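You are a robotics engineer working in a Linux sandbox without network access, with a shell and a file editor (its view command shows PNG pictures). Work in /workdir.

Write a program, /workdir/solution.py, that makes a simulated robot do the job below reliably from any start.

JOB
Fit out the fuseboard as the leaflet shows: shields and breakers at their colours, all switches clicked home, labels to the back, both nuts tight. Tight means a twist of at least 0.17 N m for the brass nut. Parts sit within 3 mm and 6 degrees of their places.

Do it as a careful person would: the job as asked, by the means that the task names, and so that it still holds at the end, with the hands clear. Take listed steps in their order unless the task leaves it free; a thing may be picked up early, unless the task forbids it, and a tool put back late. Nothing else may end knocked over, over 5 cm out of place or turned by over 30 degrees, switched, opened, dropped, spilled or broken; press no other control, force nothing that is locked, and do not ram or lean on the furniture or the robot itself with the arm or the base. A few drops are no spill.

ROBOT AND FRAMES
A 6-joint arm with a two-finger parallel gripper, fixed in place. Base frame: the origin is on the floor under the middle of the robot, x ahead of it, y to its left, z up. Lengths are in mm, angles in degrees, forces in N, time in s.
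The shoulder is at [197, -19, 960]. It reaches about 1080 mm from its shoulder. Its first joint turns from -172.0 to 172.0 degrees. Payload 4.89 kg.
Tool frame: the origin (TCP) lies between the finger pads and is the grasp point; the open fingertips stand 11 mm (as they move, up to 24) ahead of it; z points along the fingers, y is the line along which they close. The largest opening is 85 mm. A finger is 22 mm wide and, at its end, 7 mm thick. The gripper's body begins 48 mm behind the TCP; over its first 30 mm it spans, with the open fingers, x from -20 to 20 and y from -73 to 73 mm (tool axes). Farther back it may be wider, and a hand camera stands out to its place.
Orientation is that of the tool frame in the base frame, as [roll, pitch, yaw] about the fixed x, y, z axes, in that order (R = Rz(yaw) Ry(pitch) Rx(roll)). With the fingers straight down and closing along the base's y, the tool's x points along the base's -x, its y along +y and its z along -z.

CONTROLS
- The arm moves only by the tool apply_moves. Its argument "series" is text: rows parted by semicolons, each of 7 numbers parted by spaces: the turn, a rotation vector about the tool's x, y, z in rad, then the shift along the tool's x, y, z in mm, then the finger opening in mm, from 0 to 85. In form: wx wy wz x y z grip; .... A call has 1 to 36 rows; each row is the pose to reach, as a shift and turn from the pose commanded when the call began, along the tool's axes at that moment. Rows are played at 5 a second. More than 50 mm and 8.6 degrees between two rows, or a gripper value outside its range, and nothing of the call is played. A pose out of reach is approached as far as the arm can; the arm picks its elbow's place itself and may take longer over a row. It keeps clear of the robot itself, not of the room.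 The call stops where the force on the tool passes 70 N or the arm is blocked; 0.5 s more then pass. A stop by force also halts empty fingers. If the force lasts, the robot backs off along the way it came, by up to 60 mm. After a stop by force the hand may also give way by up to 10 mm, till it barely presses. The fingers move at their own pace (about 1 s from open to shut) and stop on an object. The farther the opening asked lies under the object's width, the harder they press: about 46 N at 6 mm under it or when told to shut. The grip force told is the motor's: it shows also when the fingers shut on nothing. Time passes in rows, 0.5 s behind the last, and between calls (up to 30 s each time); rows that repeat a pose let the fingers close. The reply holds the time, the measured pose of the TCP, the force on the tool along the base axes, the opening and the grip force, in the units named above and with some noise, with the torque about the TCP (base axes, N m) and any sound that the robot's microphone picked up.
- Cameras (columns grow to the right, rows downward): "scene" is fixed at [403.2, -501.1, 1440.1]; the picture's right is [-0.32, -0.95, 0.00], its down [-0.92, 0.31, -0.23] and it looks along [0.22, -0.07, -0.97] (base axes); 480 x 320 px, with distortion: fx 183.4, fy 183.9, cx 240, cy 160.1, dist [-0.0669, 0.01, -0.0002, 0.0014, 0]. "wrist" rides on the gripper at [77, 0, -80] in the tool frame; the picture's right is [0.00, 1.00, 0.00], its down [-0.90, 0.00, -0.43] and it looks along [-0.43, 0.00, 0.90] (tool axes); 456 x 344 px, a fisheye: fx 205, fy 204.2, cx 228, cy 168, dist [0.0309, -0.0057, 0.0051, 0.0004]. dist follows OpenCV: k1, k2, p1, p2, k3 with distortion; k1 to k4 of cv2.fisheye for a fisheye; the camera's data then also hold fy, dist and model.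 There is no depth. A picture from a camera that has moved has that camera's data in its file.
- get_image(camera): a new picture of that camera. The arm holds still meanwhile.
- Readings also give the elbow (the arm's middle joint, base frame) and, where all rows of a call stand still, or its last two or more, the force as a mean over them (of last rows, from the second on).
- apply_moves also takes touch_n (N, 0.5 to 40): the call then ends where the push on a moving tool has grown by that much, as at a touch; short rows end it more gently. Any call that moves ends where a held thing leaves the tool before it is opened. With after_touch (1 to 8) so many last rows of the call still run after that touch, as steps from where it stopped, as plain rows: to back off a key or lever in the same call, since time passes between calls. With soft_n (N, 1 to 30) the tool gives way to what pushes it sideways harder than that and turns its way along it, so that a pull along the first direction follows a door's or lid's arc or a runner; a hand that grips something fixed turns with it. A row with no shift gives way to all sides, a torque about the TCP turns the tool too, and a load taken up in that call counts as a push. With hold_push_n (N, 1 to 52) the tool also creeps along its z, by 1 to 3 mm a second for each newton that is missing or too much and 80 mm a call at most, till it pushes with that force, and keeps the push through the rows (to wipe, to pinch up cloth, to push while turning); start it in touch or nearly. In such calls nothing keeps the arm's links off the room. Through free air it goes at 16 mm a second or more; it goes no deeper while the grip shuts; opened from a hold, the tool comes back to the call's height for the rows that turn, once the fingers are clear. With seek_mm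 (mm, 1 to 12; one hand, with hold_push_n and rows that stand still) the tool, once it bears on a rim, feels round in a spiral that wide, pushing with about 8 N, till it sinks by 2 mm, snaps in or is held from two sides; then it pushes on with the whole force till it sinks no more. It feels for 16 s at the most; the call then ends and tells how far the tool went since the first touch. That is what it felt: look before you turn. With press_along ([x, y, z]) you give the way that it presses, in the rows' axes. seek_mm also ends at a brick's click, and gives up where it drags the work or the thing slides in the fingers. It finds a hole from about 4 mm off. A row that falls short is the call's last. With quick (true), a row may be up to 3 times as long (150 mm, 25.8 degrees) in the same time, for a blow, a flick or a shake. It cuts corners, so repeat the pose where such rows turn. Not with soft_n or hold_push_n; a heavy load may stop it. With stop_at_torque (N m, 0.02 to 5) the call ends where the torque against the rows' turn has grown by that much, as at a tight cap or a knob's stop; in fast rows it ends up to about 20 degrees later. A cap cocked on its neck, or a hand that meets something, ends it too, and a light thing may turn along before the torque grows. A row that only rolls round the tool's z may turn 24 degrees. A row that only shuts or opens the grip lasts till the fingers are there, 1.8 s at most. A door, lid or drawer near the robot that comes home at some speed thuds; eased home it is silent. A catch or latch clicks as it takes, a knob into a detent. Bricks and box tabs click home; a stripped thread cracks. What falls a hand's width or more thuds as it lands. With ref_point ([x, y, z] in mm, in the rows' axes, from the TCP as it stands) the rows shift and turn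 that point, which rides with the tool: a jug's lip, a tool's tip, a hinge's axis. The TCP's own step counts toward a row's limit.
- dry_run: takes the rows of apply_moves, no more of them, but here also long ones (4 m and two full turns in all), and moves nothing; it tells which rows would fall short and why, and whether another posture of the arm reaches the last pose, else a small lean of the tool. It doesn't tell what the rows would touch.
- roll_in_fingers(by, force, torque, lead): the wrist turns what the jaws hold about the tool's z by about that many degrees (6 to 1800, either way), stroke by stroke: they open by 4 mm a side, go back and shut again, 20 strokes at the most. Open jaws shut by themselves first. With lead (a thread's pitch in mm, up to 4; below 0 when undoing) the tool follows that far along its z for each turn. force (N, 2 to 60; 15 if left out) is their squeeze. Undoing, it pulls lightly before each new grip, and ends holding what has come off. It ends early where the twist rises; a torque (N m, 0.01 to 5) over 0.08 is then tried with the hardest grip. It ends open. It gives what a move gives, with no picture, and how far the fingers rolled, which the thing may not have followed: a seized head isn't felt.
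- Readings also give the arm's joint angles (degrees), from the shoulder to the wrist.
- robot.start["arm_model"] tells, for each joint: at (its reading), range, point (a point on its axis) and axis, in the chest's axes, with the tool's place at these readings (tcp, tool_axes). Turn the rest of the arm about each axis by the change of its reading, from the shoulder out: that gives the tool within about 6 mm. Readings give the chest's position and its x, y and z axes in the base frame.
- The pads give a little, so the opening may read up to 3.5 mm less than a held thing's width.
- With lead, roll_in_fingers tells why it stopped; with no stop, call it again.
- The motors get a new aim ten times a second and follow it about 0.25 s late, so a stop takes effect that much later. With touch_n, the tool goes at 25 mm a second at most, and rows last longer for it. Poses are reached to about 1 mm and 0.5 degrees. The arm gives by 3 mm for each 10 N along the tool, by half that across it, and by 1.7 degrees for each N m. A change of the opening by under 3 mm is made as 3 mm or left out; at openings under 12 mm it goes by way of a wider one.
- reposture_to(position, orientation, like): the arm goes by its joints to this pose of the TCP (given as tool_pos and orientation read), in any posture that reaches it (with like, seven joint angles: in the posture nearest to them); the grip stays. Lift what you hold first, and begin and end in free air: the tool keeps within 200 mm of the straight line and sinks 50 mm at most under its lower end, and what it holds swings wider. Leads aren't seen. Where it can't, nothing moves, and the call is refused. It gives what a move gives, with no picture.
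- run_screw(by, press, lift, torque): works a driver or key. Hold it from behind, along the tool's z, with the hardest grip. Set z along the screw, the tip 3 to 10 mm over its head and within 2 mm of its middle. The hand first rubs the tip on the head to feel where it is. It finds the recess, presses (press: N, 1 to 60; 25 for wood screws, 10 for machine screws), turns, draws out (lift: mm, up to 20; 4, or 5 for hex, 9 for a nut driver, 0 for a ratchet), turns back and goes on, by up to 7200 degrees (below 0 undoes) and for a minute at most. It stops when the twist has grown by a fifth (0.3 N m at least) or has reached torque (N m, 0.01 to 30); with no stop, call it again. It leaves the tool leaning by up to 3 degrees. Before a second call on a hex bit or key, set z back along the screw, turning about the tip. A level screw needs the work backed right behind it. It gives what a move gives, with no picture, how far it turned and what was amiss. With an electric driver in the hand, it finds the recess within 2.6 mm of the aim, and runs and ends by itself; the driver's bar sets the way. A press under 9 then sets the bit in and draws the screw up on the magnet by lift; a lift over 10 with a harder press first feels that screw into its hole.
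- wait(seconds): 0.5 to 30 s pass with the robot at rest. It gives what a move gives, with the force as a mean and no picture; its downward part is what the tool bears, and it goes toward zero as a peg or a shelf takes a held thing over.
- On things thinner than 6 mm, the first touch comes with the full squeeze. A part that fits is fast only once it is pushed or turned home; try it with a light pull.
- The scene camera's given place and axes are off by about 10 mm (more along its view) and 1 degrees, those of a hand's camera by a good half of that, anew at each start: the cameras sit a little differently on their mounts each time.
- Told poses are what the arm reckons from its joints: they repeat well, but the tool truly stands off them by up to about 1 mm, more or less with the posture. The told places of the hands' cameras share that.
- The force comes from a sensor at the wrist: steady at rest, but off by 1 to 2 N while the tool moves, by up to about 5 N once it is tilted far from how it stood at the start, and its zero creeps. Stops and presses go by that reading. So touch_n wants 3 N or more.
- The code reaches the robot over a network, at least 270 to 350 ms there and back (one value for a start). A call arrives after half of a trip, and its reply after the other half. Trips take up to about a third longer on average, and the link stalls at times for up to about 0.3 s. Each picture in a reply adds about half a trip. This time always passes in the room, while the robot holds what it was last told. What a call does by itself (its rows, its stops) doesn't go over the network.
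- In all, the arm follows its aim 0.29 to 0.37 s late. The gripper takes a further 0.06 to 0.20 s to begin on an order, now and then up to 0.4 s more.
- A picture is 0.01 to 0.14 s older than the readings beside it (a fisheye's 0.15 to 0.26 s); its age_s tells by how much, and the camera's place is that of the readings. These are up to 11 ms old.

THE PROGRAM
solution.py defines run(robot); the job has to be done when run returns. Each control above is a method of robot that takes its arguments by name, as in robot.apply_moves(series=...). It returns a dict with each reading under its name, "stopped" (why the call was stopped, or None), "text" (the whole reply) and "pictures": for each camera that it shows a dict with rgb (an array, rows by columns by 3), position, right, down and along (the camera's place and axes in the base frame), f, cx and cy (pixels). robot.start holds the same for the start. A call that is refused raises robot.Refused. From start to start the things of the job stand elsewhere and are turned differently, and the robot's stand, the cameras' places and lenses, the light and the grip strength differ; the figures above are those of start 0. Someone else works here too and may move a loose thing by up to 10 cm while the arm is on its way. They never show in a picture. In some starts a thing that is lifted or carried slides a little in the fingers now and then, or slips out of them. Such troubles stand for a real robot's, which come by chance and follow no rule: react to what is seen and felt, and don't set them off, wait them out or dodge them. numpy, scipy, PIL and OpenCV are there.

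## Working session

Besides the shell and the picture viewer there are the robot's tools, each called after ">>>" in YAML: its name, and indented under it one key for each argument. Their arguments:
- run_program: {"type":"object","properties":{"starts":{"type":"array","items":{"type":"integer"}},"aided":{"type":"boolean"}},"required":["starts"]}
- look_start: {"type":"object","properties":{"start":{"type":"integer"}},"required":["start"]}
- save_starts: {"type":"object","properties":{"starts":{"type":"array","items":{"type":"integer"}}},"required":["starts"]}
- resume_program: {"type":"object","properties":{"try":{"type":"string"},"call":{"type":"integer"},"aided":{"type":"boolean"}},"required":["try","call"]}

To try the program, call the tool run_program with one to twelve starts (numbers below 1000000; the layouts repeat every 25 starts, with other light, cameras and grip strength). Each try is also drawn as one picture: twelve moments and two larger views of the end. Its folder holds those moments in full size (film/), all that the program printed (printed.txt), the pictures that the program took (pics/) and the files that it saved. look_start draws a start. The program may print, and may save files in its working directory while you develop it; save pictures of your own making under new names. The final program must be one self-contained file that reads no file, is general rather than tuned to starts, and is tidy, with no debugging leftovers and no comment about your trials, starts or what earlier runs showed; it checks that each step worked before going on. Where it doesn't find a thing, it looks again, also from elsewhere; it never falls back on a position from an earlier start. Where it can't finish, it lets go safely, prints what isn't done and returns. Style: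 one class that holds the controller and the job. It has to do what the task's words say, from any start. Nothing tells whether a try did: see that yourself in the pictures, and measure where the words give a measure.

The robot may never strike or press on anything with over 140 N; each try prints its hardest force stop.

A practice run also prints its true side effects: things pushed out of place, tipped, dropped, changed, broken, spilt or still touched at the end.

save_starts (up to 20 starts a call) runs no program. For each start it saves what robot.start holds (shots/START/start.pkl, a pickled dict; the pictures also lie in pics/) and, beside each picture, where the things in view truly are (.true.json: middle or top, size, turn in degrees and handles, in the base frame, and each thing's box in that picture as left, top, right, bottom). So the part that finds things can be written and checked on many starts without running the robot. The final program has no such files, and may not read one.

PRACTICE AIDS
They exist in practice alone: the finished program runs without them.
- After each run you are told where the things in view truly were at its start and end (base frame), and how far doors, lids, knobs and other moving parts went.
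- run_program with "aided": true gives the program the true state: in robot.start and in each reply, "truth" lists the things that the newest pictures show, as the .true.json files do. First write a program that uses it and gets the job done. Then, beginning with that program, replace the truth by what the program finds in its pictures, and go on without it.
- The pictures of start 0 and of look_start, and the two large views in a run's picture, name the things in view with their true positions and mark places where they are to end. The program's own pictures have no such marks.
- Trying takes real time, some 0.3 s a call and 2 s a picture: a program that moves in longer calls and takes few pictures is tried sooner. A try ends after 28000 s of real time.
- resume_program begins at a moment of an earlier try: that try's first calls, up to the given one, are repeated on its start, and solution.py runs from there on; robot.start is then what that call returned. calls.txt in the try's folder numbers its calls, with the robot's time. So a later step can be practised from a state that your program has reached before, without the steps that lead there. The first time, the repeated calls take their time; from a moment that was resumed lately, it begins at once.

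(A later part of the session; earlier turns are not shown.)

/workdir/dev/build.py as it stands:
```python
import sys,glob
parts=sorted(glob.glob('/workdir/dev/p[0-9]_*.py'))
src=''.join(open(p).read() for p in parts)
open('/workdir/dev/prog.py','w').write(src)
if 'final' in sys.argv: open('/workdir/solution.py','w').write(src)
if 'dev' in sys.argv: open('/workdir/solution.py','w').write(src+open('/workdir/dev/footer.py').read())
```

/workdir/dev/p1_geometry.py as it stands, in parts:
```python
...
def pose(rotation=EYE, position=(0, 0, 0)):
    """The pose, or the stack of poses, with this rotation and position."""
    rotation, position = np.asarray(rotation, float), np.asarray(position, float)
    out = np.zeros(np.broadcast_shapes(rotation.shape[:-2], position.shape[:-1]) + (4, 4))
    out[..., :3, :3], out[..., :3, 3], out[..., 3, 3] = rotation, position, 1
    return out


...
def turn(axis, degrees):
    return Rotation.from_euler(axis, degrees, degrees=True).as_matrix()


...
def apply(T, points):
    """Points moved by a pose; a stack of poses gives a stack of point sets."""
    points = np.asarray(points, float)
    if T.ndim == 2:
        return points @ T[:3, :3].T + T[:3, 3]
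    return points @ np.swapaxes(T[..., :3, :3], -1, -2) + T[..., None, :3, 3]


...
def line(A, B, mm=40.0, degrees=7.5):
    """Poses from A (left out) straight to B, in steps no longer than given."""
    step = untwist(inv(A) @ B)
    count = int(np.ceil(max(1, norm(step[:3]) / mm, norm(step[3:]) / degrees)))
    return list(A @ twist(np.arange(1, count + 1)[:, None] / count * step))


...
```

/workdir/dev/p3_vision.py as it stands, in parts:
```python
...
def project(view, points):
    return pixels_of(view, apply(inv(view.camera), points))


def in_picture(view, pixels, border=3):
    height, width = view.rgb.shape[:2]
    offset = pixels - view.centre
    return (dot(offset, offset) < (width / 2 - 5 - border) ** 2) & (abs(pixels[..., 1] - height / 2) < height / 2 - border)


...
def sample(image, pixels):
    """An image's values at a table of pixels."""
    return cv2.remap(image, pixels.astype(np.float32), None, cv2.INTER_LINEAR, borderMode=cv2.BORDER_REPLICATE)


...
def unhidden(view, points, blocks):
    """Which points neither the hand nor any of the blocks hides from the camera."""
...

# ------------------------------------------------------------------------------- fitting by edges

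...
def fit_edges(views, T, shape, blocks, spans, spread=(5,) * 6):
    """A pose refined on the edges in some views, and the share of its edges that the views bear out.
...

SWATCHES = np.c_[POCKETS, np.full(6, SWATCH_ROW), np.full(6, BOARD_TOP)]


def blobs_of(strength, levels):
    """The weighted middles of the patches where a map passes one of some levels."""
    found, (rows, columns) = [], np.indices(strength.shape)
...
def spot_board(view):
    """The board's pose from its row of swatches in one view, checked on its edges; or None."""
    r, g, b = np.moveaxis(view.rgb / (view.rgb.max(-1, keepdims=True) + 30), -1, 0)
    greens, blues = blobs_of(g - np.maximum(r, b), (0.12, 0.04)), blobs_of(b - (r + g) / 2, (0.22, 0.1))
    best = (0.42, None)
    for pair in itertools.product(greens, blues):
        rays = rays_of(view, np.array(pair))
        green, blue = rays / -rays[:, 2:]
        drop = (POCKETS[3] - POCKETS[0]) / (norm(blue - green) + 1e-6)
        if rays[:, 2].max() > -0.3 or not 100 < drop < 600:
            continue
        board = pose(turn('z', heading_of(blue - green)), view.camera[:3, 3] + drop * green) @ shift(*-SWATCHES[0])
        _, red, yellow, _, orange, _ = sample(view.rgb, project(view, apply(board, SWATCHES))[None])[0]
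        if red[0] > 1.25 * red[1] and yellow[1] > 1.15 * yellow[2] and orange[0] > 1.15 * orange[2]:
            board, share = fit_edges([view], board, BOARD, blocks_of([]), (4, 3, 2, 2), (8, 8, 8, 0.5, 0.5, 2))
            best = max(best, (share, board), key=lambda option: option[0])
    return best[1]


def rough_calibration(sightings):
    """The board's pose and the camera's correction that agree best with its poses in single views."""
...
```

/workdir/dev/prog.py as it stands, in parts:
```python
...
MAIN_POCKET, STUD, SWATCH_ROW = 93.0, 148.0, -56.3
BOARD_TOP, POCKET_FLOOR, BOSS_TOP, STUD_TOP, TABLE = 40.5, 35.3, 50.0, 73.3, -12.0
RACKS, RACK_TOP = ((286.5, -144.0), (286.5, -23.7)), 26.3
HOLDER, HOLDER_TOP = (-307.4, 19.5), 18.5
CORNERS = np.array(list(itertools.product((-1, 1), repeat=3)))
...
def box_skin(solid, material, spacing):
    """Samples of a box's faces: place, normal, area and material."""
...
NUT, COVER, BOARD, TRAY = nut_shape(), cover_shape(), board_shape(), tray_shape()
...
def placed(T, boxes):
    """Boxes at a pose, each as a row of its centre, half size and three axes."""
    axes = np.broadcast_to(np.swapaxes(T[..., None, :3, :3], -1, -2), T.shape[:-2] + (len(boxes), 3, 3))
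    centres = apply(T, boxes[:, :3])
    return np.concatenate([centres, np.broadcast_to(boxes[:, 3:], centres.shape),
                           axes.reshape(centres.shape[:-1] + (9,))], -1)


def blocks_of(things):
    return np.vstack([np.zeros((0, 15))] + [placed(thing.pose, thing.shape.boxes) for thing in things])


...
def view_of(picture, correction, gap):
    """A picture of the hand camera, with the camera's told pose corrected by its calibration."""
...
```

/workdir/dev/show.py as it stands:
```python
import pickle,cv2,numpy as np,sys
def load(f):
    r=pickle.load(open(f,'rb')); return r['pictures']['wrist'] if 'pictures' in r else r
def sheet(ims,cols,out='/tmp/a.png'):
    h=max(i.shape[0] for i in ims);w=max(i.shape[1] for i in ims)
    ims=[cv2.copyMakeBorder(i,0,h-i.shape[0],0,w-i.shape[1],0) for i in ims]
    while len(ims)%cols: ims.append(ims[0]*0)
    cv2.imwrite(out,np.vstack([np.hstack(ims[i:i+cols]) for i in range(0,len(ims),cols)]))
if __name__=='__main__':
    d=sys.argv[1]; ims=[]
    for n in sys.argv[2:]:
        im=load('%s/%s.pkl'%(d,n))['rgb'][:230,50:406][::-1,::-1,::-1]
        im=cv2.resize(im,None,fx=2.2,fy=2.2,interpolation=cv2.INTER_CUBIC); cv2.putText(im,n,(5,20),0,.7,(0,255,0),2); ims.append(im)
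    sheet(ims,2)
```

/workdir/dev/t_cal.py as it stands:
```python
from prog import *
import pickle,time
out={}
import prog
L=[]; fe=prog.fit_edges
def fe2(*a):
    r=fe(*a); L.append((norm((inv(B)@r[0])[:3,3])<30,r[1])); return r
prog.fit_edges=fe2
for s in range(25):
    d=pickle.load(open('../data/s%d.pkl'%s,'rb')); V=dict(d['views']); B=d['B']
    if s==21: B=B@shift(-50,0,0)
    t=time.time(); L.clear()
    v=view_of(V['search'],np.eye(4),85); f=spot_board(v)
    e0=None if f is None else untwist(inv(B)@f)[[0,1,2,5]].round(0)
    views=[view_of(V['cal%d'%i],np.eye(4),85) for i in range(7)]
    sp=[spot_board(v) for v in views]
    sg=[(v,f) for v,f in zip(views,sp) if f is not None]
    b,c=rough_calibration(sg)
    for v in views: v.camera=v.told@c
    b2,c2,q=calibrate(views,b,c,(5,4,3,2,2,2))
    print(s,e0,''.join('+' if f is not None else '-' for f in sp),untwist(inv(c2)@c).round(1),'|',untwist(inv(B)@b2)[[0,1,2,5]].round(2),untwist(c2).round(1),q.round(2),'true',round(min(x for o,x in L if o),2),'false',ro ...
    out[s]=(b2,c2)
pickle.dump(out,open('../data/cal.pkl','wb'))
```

```bash
cd /workdir/dev; python - <<'E'
s=open('p3_vision.py').read()
old=s[s.index("        _, red, yellow, _, orange, _ ="):s.index("    return best[1]")]
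new='''        _, red, yellow, _, orange, _ = sample(view.rgb, project(view, apply(board, SWATCHES))[None])[0]
        if red[0] < 1.25 * red[1] or yellow[1] < 1.15 * yellow[2] or orange[0] < 1.15 * orange[2]:
            continue
        top, mat = (colours_at(view, apply(board, points)).mean(1) for points in (PLAIN_TOP, BESIDE_BOARD))
        if min(len(top), len(mat)) > 8 and np.percentile(top, 20) > 1.1 * np.percentile(mat, 65):
            board, share = fit_edges([view], board, BOARD, blocks_of([]), (4, 3, 2, 2), (8, 8, 8, 0.5, 0.5, 2))
            best = max(best, (share, board), key=lambda option: option[0])
'''
s=s.replace(old,new).replace("best = (0.42, None)","best = (0.5, None)")
s=s.replace('''np.full(6, BOARD_TOP)]
''','''np.full(6, BOARD_TOP)]
PLAIN_TOP = np.array([(x, y, BOARD_TOP) for x in range(-150, 151, 20) for y in (-40, 40)])
BESIDE_BOARD = np.array([(x, y, 0) for x in range(-180, 181, 20) for y in (-105, -160)]
                        + [(x, y, 0) for x in (-200, 200) for y in range(-80, 81, 20)])
''',1)
s=s.replace('''# ------------------------------------------------------------------------------- fitting by edges''','''def colours_at(view, points, blocks=np.zeros((0, 15))):
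    """The colours of those points that the view shows."""
    pixels = project(view, points)
    return sample(view.rgb, pixels[None])[0][in_picture(view, pixels) & unhidden(view, points, blocks)]


# ------------------------------------------------------------------------------- fitting by edges''')
open('p3_vision.py','w').write(s)
E
python build.py; python t_cal.py | cut -c1-32,100-
```

```text
0 [-4.  7. -7.  1.] +++++++ [-0.-6.9 -0.  -0.2  0.5] 0.94 true 0.75 false 0.58 12 0.5
1 [ 5.  8. -9.  0.] +++++++ [-0.3 -13.1  -0.3  -0.3   0.3] 0.96 true 0.76 false 0.56 10 0.4
2 [14. -4.  7.  0.] +++++++ [ 0. 4.1  0.   0.6  0.4] 0.96 true 0.69 false 0.66 10 0.4
3 [ 2. -5. -3. -0.] +++++++ [-0.-3.4 -0.6 -0.2 -0.2] 0.95 true 0.69 false 0.57 11 0.4
4 [-1.  8.  6.  1.] +++++++ [-0. 4.6  0.1 -0.4  0.5] 0.96 true 0.82 false 0.73 11 0.4
5 [ 7.  6. -3. -0.] +++++++ [ 0.-3.5  0.5  0.5 -0.4] 0.95 true 0.78 false 0.65 10 0.4
6 [ 0.  3. -1.  1.] +++++++ [ 0.-1.8 -0.3  0.   0.6] 0.94 true 0.79 false 0.62 15 0.4
7 [ 6.  6. -4.  0.] +++++++ [-0.-6.  -0.2  0.1  0.3] 0.94 true 0.84 false 0.66 17 0.6
8 [-1. -1. 11. -0.] +++++++ [-0. 8.4  0.1 -0.2 -0.2] 0.95 true 0.67 false 0.73 12 0.4
9 [-3. -4.  2.  0.] +++++++ [-0. 4.1 -0.5 -0.2 -0.3] 0.93 true 0.72 false 0.29 9 0.4
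10 [ 0. -7.  3. -0.] +++++++ [-0  7.6 -0.1 -0.3 -0.3] 0.96 true 0.77 false 0.36 12 0.4
11 [ 3.  9. -2. -0.] +++++++ [ 0 -7.   0.3  0.3  0.1] 0.92 true 0.77 false 0.49 10 0.4
12 [ 4. -4.  7. -0.] +++++++ [ 0  8.2  0.1  0.3 -0.1] 0.95 true 0.75 false 0.66 11 0.4
13 [  6.   3. -12.  -0.] +++++++  -1.4 -11.9  -0.6   0.   -0.3] 0.96 true 0.7 false 0.74 13 0.4
14 [1. 4. 0. 1.] +++++++ [-0.3  1 -0.  -0.4  0.4] 0.95 true 0.81 false 0.51 10 0.4
15 [ 1. -6.  6.  1.] +++++++ [ 0  9.7  0.   0.4  0.5] 0.92 true 0.63 false 0.25 10 0.4
16 [-1.  5. -2.  0.] +++++++ [-0 -4.2 -0.3 -0.3  0.2] 0.95 true 0.78 false 0.3 9 0.4
17 [-5. -0.  1.  0.] +++++++ [-0 -0.4 -0.3 -0.4  0.2] 0.96 true 0.79 false 0.42 12 0.4
18 [ 4. -0.  6.  0.] +++++++ [ 0  3.5 -0.3  0.1  0.2] 0.93 true 0.77 false 0.55 13 0.4
19 [ 5. -4. 11.  0.] +++++++ [ 0 10.1 -0.1  0.2  0.5] 0.95 true 0.76 false 0.34 10 0.4
20 [ 2. -3. -2. -1.] +++++++ [-0  4.4  0.1 -0.  -0.3] 0.97 true 0.82 false 0.47 10 0.4
21 [ 0.  0. 16.  0.] +++++-+ [-0 17.2  0.4  0.1  0.4] 0.96 true 0.81 false 0.08 8 0.4
22 [ 4.  3. -2.  0.] +++++++ [-0 -3.2 -0.5  0.1  0.2] 0.95 true 0.74 false 0.68 11 0.4
23 [ 4. -1.  3.  0.] +++++++ [ 0  2.7 -0.2  0.2 -0.1] 0.95 true 0.8 false 0.47 11 0.4
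24 [ 2. -9. -0. -0.] +++++++ [-0  5.5 -0.   0.3 -0. ] 0.96 true 0.75 false 0.5 12 0.4
```

```bash
cd /workdir/dev; sed -i 's/= 40.5, 35.3, 50.0, 73.3, -12.0/= 40.0, 35.0, 49.3, 72.7, -12.0/; s/(286.5, -23.7)), 26.3/(286.5, -23.7)), 26.0/; s/(-307.4, 19.5), 18.5/(-307.4, 19.5), 18.0/' p2_shapes.py; python build.py; python t_cal.py >/dev/null; cat > dv.py <<'E'
from prog import *
import prog,pickle,time
from show import sheet
CAL=pickle.load(open('/workdir/data/cal.pkl','rb'))
def load(s):
    d=pickle.load(open('/workdir/data/s%d.pkl'%s,'rb')); B,c=CAL[s]
    V={n:view_of(p,c,85) for n,p in d['views'] if p}
    return B,V,d['truth']
E
python - <<'E'
from dv import *
np.set_printoptions(linewidth=200,suppress=True)
MAT=np.array([(x,y,0) for x in range(-360,361,24) for y in range(-225,91,24)])
for s in (0,2,6,7,8,11,18,21,23):
    B,V,tr=load(s); bl=np.vstack([placed(B,BOARD.boxes),placed(B,TRAY.boxes[1:])])
    o=[];o2=[]
    for n in ('cal0','cal2','cal5','sur0','sur2','sur5','sur7'):
        v=V[n]; m=np.median(colours_at(v,apply(B,MAT),bl),0); c=colours_at(v,apply(B,PLAIN_TOP)); t=np.median(c,0) if len(c) else m*0
        o.append('%d %.2f %.2f'%(m[1],m[0]/m[1],m[2]/m[1])); o2.append('%d %.2f %.2f'%(t[1],t[0]/(t[1]+1e-9),t[2]/(t[1]+1e-9)))
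    print(s,' | '.join(o)); print('  ',' | '.join(o2))
E
```

```text
0 121 1.13 0.99 | 93 1.23 0.96 | 86 1.25 0.96 | 108 1.06 0.96 | 122 1.11 0.96 | 110 1.10 0.89 | 124 1.00 0.97
   213 1.07 0.84 | 170 1.07 0.83 | 174 1.07 0.84 | 198 1.08 0.83 | 210 1.08 0.84 | 201 1.07 0.84 | 214 1.06 0.85
2 161 1.12 0.99 | 142 1.16 0.96 | 163 1.18 0.96 | 145 1.09 0.96 | 147 1.08 0.96 | 147 1.14 0.97 | 168 1.08 0.95
   241 1.05 0.85 | 209 1.10 0.84 | 240 1.06 0.84 | 223 1.10 0.84 | 224 1.10 0.85 | 238 1.07 0.85 | 243 1.05 0.85
6 102 1.19 0.94 | 116 1.15 0.80 | 106 1.26 0.82 | 101 1.07 0.91 | 110 1.12 0.95 | 90 1.27 0.89 | 98 1.08 0.89
   209 1.10 0.81 | 205 1.10 0.82 | 224 1.10 0.81 | 202 1.10 0.81 | 213 1.10 0.81 | 196 1.10 0.81 | 208 1.09 0.81
7 89 1.07 0.95 | 86 1.15 0.89 | 80 1.24 0.98 | 96 1.10 1.01 | 101 1.07 0.96 | 83 1.25 0.93 | 83 1.08 1.01
   190 1.06 0.88 | 179 1.05 0.87 | 198 1.05 0.87 | 212 1.05 0.87 | 200 1.05 0.87 | 190 1.06 0.88 | 213 1.05 0.87
8 157 1.10 0.98 | 151 1.10 0.97 | 148 1.14 0.97 | 152 1.04 0.97 | 156 1.07 0.97 | 150 1.07 0.96 | 151 1.02 0.94
   233 1.05 0.85 | 219 1.05 0.85 | 240 1.05 0.85 | 227 1.04 0.85 | 234 1.05 0.86 | 247 1.03 0.85 | 217 1.05 0.85
11 156 1.13 0.93 | 189 1.11 0.92 | 166 1.14 0.90 | 155 1.13 0.93 | 174 1.10 0.90 | 146 1.09 0.92 | 178 1.02 0.88
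   245 1.04 0.81 | 254 1.00 0.89 | 254 1.00 0.83 | 249 1.02 0.82 | 254 1.00 0.87 | 251 1.01 0.82 | 254 1.00 0.83
18 92 1.24 0.97 | 81 1.22 0.91 | 71 1.25 0.97 | 82 1.15 0.93 | 81 1.22 0.93 | 92 1.34 0.88 | 110 1.10 0.93
   173 1.12 0.83 | 147 1.13 0.82 | 149 1.12 0.82 | 154 1.12 0.83 | 151 1.13 0.83 | 217 1.12 0.83 | 197 1.12 0.82
21 153 1.08 0.98 | 172 1.05 0.98 | 153 1.04 0.95 | 160 1.05 0.97 | 164 1.03 0.99 | 136 1.10 0.99 | 172 0.99 0.96
   233 1.04 0.85 | 245 1.03 0.85 | 237 1.04 0.85 | 243 1.04 0.85 | 230 1.04 0.86 | 222 1.04 0.85 | 234 1.04 0.85
23 167 1.04 0.99 | 173 1.04 0.95 | 164 1.09 1.01 | 150 0.97 0.99 | 161 1.03 0.99 | 131 1.06 0.98 | 161 0.96 0.99
   254 1.00 0.87 | 248 1.02 0.86 | 249 1.01 0.86 | 237 1.02 0.86 | 244 1.01 0.88 | 219 1.02 0.86 | 228 1.01 0.86
```

```bash
cd /workdir/dev; cat > t_col.py <<'E'
from dv import *
MAT=np.array([(x,y,0) for x in range(-360,361,24) for y in range(-225,91,24)])
def ref(v,B):
    bl=np.vstack([placed(B,BOARD.boxes),placed(B,TRAY.boxes[1:])]); c=colours_at(v,apply(B,MAT),bl)+5
    r=c[:,2]/c[:,0]; return np.median(c[r>np.percentile(r,55)],0)
data={}
def add(k,v,c,m,s):
    if len(c): data.setdefault(k,[]).append(np.c_[c,np.tile(m,(len(c),1)),np.full(len(c),s)])
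rng=np.random.default_rng(0)
for s in range(25):
    B,V,tr=load(s); things=[]; unk=[]
    for t in tr:
        n=t['name']; sh=SHIELDS[COLOURS.index(n.split()[0])] if 'shield' in n else BREAKER if 'breaker' in n else MAIN if 'main' in n else NUT if 'nut' in n else COVER
        T=pose(turn('z',t['yaw']),t['centre'])
        if t['tilt']<3: things.append(Record(shape=sh,pose=T,name=n))
        else: unk.append(placed(T,box(42,42,25)[None]))
    st=np.vstack([placed(B,BOARD.boxes),placed(B,TRAY.boxes[1:])]); unk=np.vstack(unk+[np.zeros((0,15))])
    for n,v in V.items():
        if not n.startswith('sur'): continue
        m=ref(v,B); eye=v.camera[:3,3]
        for t in things:
            if norm(t.pose[:3,3]-eye)>300: continue
            if t.shape is not NUT and t.shape is not COVER:
                t.pose2,_=fit_edges([v],t.pose,t.shape,st,(2,2),(1,1,.3,.1,.1,1))
            else: t.pose2=t.pose
            sk=t.shape.skin; P=apply(t.pose2,sk[:,:3]); N=sk[:,3:6]@t.pose[:3,:3].T; w=eye-P; cs=dot(N,w)/norm(w,axis=1)
            ok=(cs>.3)&(rng.random(len(cs))<cs)
            bl=np.vstack([st,blocks_of([o for o in things if o is not t or t.shape is not NUT]),unk])
            for k in np.unique(sk[:,7]):
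                i=ok&(sk[:,7]==k)
                if i.any():
                    nm=MATERIALS[int(k)]
                    if nm=='label': nm='L'+t.name.split('-')[0]
                    if nm=='red' and t.shape is MAIN: nm='Lred'
                    add(nm,v,colours_at(v,P[i],bl),m,s)
        al=np.vstack([st,blocks_of(things),unk]); al[:,3:6]+=3; al2=al[len(st):]
        U=lambda x0,x1,y0,y1,z,k=150: apply(B,np.c_[rng.uniform(x0,x1,k),rng.uniform(y0,y1,k),np.full(k,z)])
        near=lambda P:P[norm(P-eye,axis=1)<330]
        def bg(k,P,bl):
            P=near(P)
            if len(P):
                ins=np.zeros(len(P),bool)
                for b in bl: ins|=(abs((P-b[:3])@b[6:].reshape(3,3).T)<b[3:6]).all(1)
                if (~ins).any(): add(k,v,colours_at(v,P[~ins],bl),m,s)
        bg('mat',U(-370,370,-233,96,0,400),al); bg('table',U(-430,-385,-240,130,-12,60),al); bg('table',U(-380,-100,110,135,-12,60),al)
        bg('floor',U(400,480,-300,50,-12,60),al); bg('floor',U(100,400,-330,-265,-12,60),al); bg('board',U(-160,160,-40,45,40,60),al2)
        for b in TRAY.boxes[1:]:
            sk=box_skin(b,'other',9); P=apply(B,sk[:,:3]); N=sk[:,3:6]@B[:3,:3].T; w=eye-P; cs=dot(N,w)/norm(w,axis=1); bg('rack',P[rng.random(len(cs))<cs*.5],al2)
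        bg('purple',U(-500,-445,-10,70,-5,40),al)
data={k:np.vstack(v) for k,v in data.items()}
pickle.dump(data,open('../data/col.pkl','wb')); print({k:len(v) for k,v in data.items()})
E
python t_col.py; cat > t_col2.py <<'E'
from dv import *
data=pickle.load(open('../data/col.pkl','rb'))
ims=[]
def feat(d):
    c=(d[:,:3]+5)/d[:,3:6]; l=np.log(c); return np.c_[l.mean(1),l[:,0]-l[:,1],l[:,1]-l[:,2]]
for k,d in data.items():
    f=feat(d); f=f[np.random.permutation(len(f))[:4000]]; o=[]
    for (i,j,r) in ((1,2,((-1.2,2.2),(-1.2,2.2))),(0,2,((-2,1.4),(-1.2,2.2)))):
        H=np.histogram2d(f[:,j],f[:,i],bins=68,range=r[::-1])[0]; im=cv2.applyColorMap((255*(H/H.max())**.4).astype(np.uint8)[::-1],cv2.COLORMAP_INFERNO); im=cv2.resize(im,(204,204),interpolation=0)
        x0=int(-r[0][0]*60); y0=204-72; cv2.line(im,(x0,0),(x0,204),(90,90,90)); cv2.line(im,(0,y0),(204,y0),(90,90,90)); o.append(im)
    im=np.hstack(o); cv2.putText(im,k,(5,20),0,.7,(0,255,0),2); cv2.rectangle(im,(0,0),(407,203),(255,255,255)); ims.append(im)
sheet(ims,4)
E
python t_col2.py
```

```text
{'green': 2371, 'red': 4996, 'orange': 4762, 'brass': 1503, 'mat': 11678, 'table': 3721, 'board': 4464, 'rack': 6206, 'white': 2573, 'purple': 1251, 'yellow': 2529, 'blue': 1612, 'brown': 4849, 'floor': 3901, 'dark': 7072, 'Lgreen': 1812, 'Lyellow': 1535, 'Lorange': 449, 'Lwhite': 1523, 'Lblue': 408, 'Lred': 654, 'grey': 241}
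```

View /tmp/a.png

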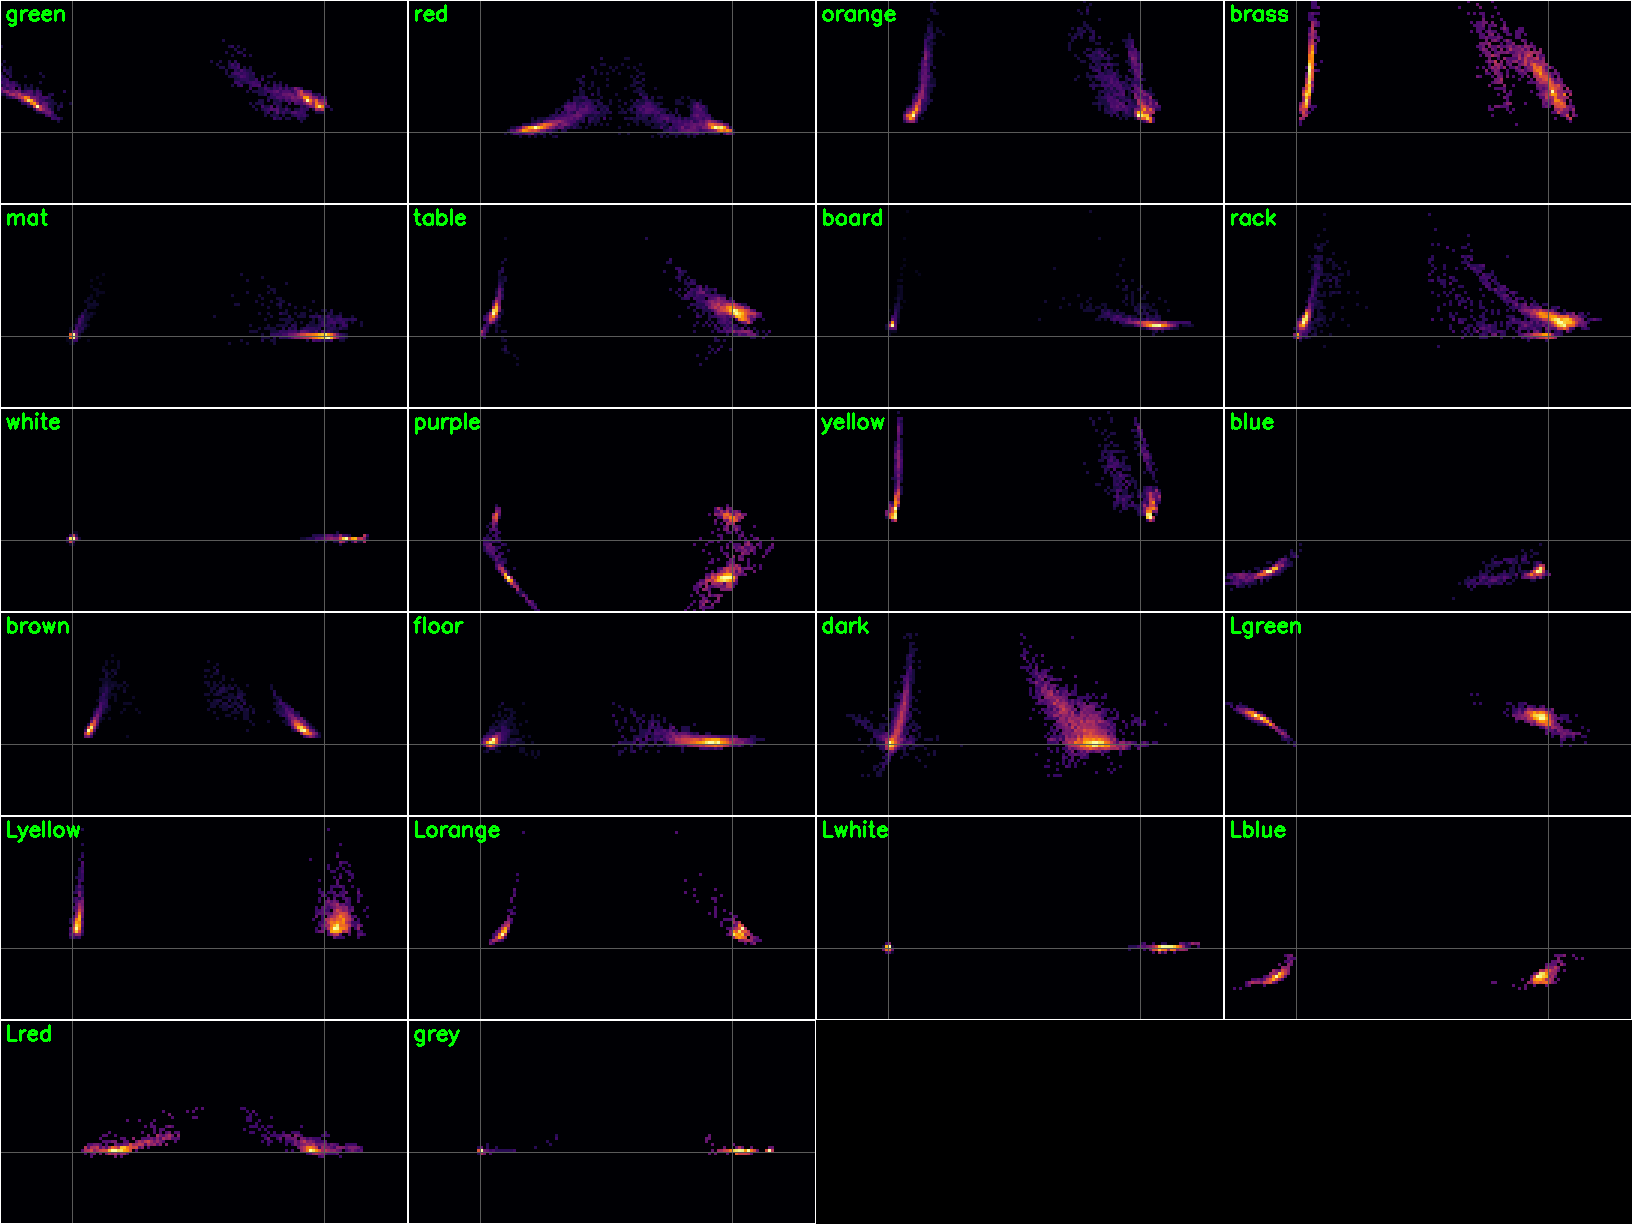

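```bash
cd /workdir/dev; cat > t_col3.py <<'E'
from dv import *
np.set_printoptions(linewidth=200,suppress=True)
data=pickle.load(open('../data/col.pkl','rb'))
ims=[]
def feat(d):
    c=(d[:,:3]+5)/d[:,3:6]; h=cv2.cvtColor(c[None].astype(np.float32),cv2.COLOR_RGB2HSV)[0]; h[:,0]=(h[:,0]+40)%360-40; return h
for k,d in data.items():
    f=feat(d); P=[2,10,50,90,98]
    print('%-8s'%k,np.percentile(f[:,0],P).round(0),np.percentile(f[:,1],P).round(2),np.percentile(f[:,2],P).round(2))
    f=f[np.random.permutation(len(f))[:4000]]; o=[]
    for (i,j,r) in ((0,1,((-20,82),(0,1.02))),(2,1,((0,3.4),(0,1.02)))):
        H=np.histogram2d(f[:,j],f[:,i],bins=68,range=r[::-1])[0]; im=cv2.applyColorMap((255*(H/(H.max()+1e-9))**.4).astype(np.uint8)[::-1],cv2.COLORMAP_INFERNO); im=cv2.resize(im,(204,204),interpolation=0)
        for x in (range(0,204,40) if i==0 else range(0,204,60)): cv2.line(im,(x,0),(x,204),(70,70,70))
        for y in range(4,204,50): cv2.line(im,(0,y),(204,y),(70,70,70))
        o.append(im)
    im=np.hstack(o); cv2.putText(im,k,(5,20),0,.7,(0,255,0),2); cv2.rectangle(im,(0,0),(407,203),(255,255,255))
    if k not in('green','blue','Lgreen','Lblue','purple','Lwhite'): ims.append(im)
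sheet(ims,4)
E
python t_col3.py
```

```text
green    [115. 126. 132. 135. 137.] [0.32 0.41 0.5  0.65 0.75] [0.49 0.66 1.17 1.34 1.44]
red      [-0.  1.  3.  4.  5.] [0.5  0.55 0.66 0.85 0.91] [0.77 0.94 1.5  1.79 1.95]
orange   [16. 18. 21. 26. 27.] [0.42 0.45 0.55 0.8  0.87] [0.99 1.24 1.57 1.92 2.17]
brass    [37. 39. 42. 44. 46.] [0.35 0.46 0.68 0.81 0.88] [0.61 0.72 1.42 1.69 1.88]
mat      [-34. -11.  40. 282. 313.] [0.   0.01 0.02 0.09 0.38] [0.57 0.73 0.98 1.15 1.42]
table    [27. 30. 33. 35. 41.] [0.09 0.36 0.48 0.56 0.66] [0.82 1.06 1.41 1.65 1.86]
board    [33. 39. 43. 46. 52.] [0.16 0.2  0.23 0.27 0.43] [0.77 1.11 1.41 1.7  1.92]
rack     [-5. 26. 36. 40. 72.] [0.01 0.06 0.33 0.47 0.78] [0.3  0.72 1.33 1.71 1.97]
white    [  9.  27.  56. 180. 235.] [0.01 0.02 0.03 0.07 0.11] [1.   1.24 1.49 1.87 2.06]
purple   [-21.  29. 280. 284. 301.] [0.15 0.32 0.47 0.54 0.65] [0.81 0.96 1.2  1.41 1.65]
yellow   [42. 43. 46. 51. 58.] [0.34 0.37 0.47 0.75 0.86] [0.99 1.25 1.48 1.84 2.06]
blue     [214. 217. 219. 221. 224.] [0.43 0.54 0.63 0.77 0.82] [0.61 0.84 1.38 1.51 1.67]
brown    [18. 20. 23. 25. 27.] [0.33 0.36 0.44 0.58 0.77] [0.33 0.85 0.93 1.   1.07]
floor    [-11.  -3.   9.  16.  27.] [0.11 0.14 0.22 0.32 0.49] [0.32 0.5  0.77 1.03 1.32]
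dark     [-28.  -2.  34. 236. 308.] [0.02 0.05 0.21 0.62 0.75] [0.29 0.35 0.47 0.64 0.82]
Lgreen   [126. 129. 133. 137. 140.] [0.19 0.33 0.46 0.55 0.61] [0.92 1.08 1.26 1.46 1.73]
Lyellow  [38. 42. 46. 51. 57.] [0.26 0.3  0.39 0.55 0.72] [1.22 1.32 1.55 1.9  2.34]
Lorange  [16. 17. 19. 23. 26.] [0.28 0.38 0.47 0.57 0.74] [1.3  1.41 1.61 1.78 1.85]
Lwhite   [-33.   5.  61. 236. 306.] [0.01 0.01 0.03 0.06 0.08] [1.19 1.35 1.58 1.95 2.5 ]
Lblue    [215. 217. 221. 224. 227.] [0.25 0.43 0.55 0.67 0.73] [1.23 1.28 1.39 1.67 1.81]
Lred     [-2.  1.  3.  6. 12.] [0.26 0.39 0.59 0.82 0.87] [1.01 1.29 1.46 1.97 2.19]
grey     [-16.  -1.  26.  73. 146.] [0.01 0.02 0.04 0.15 0.64] [0.91 1.04 1.22 1.87 1.94]
```

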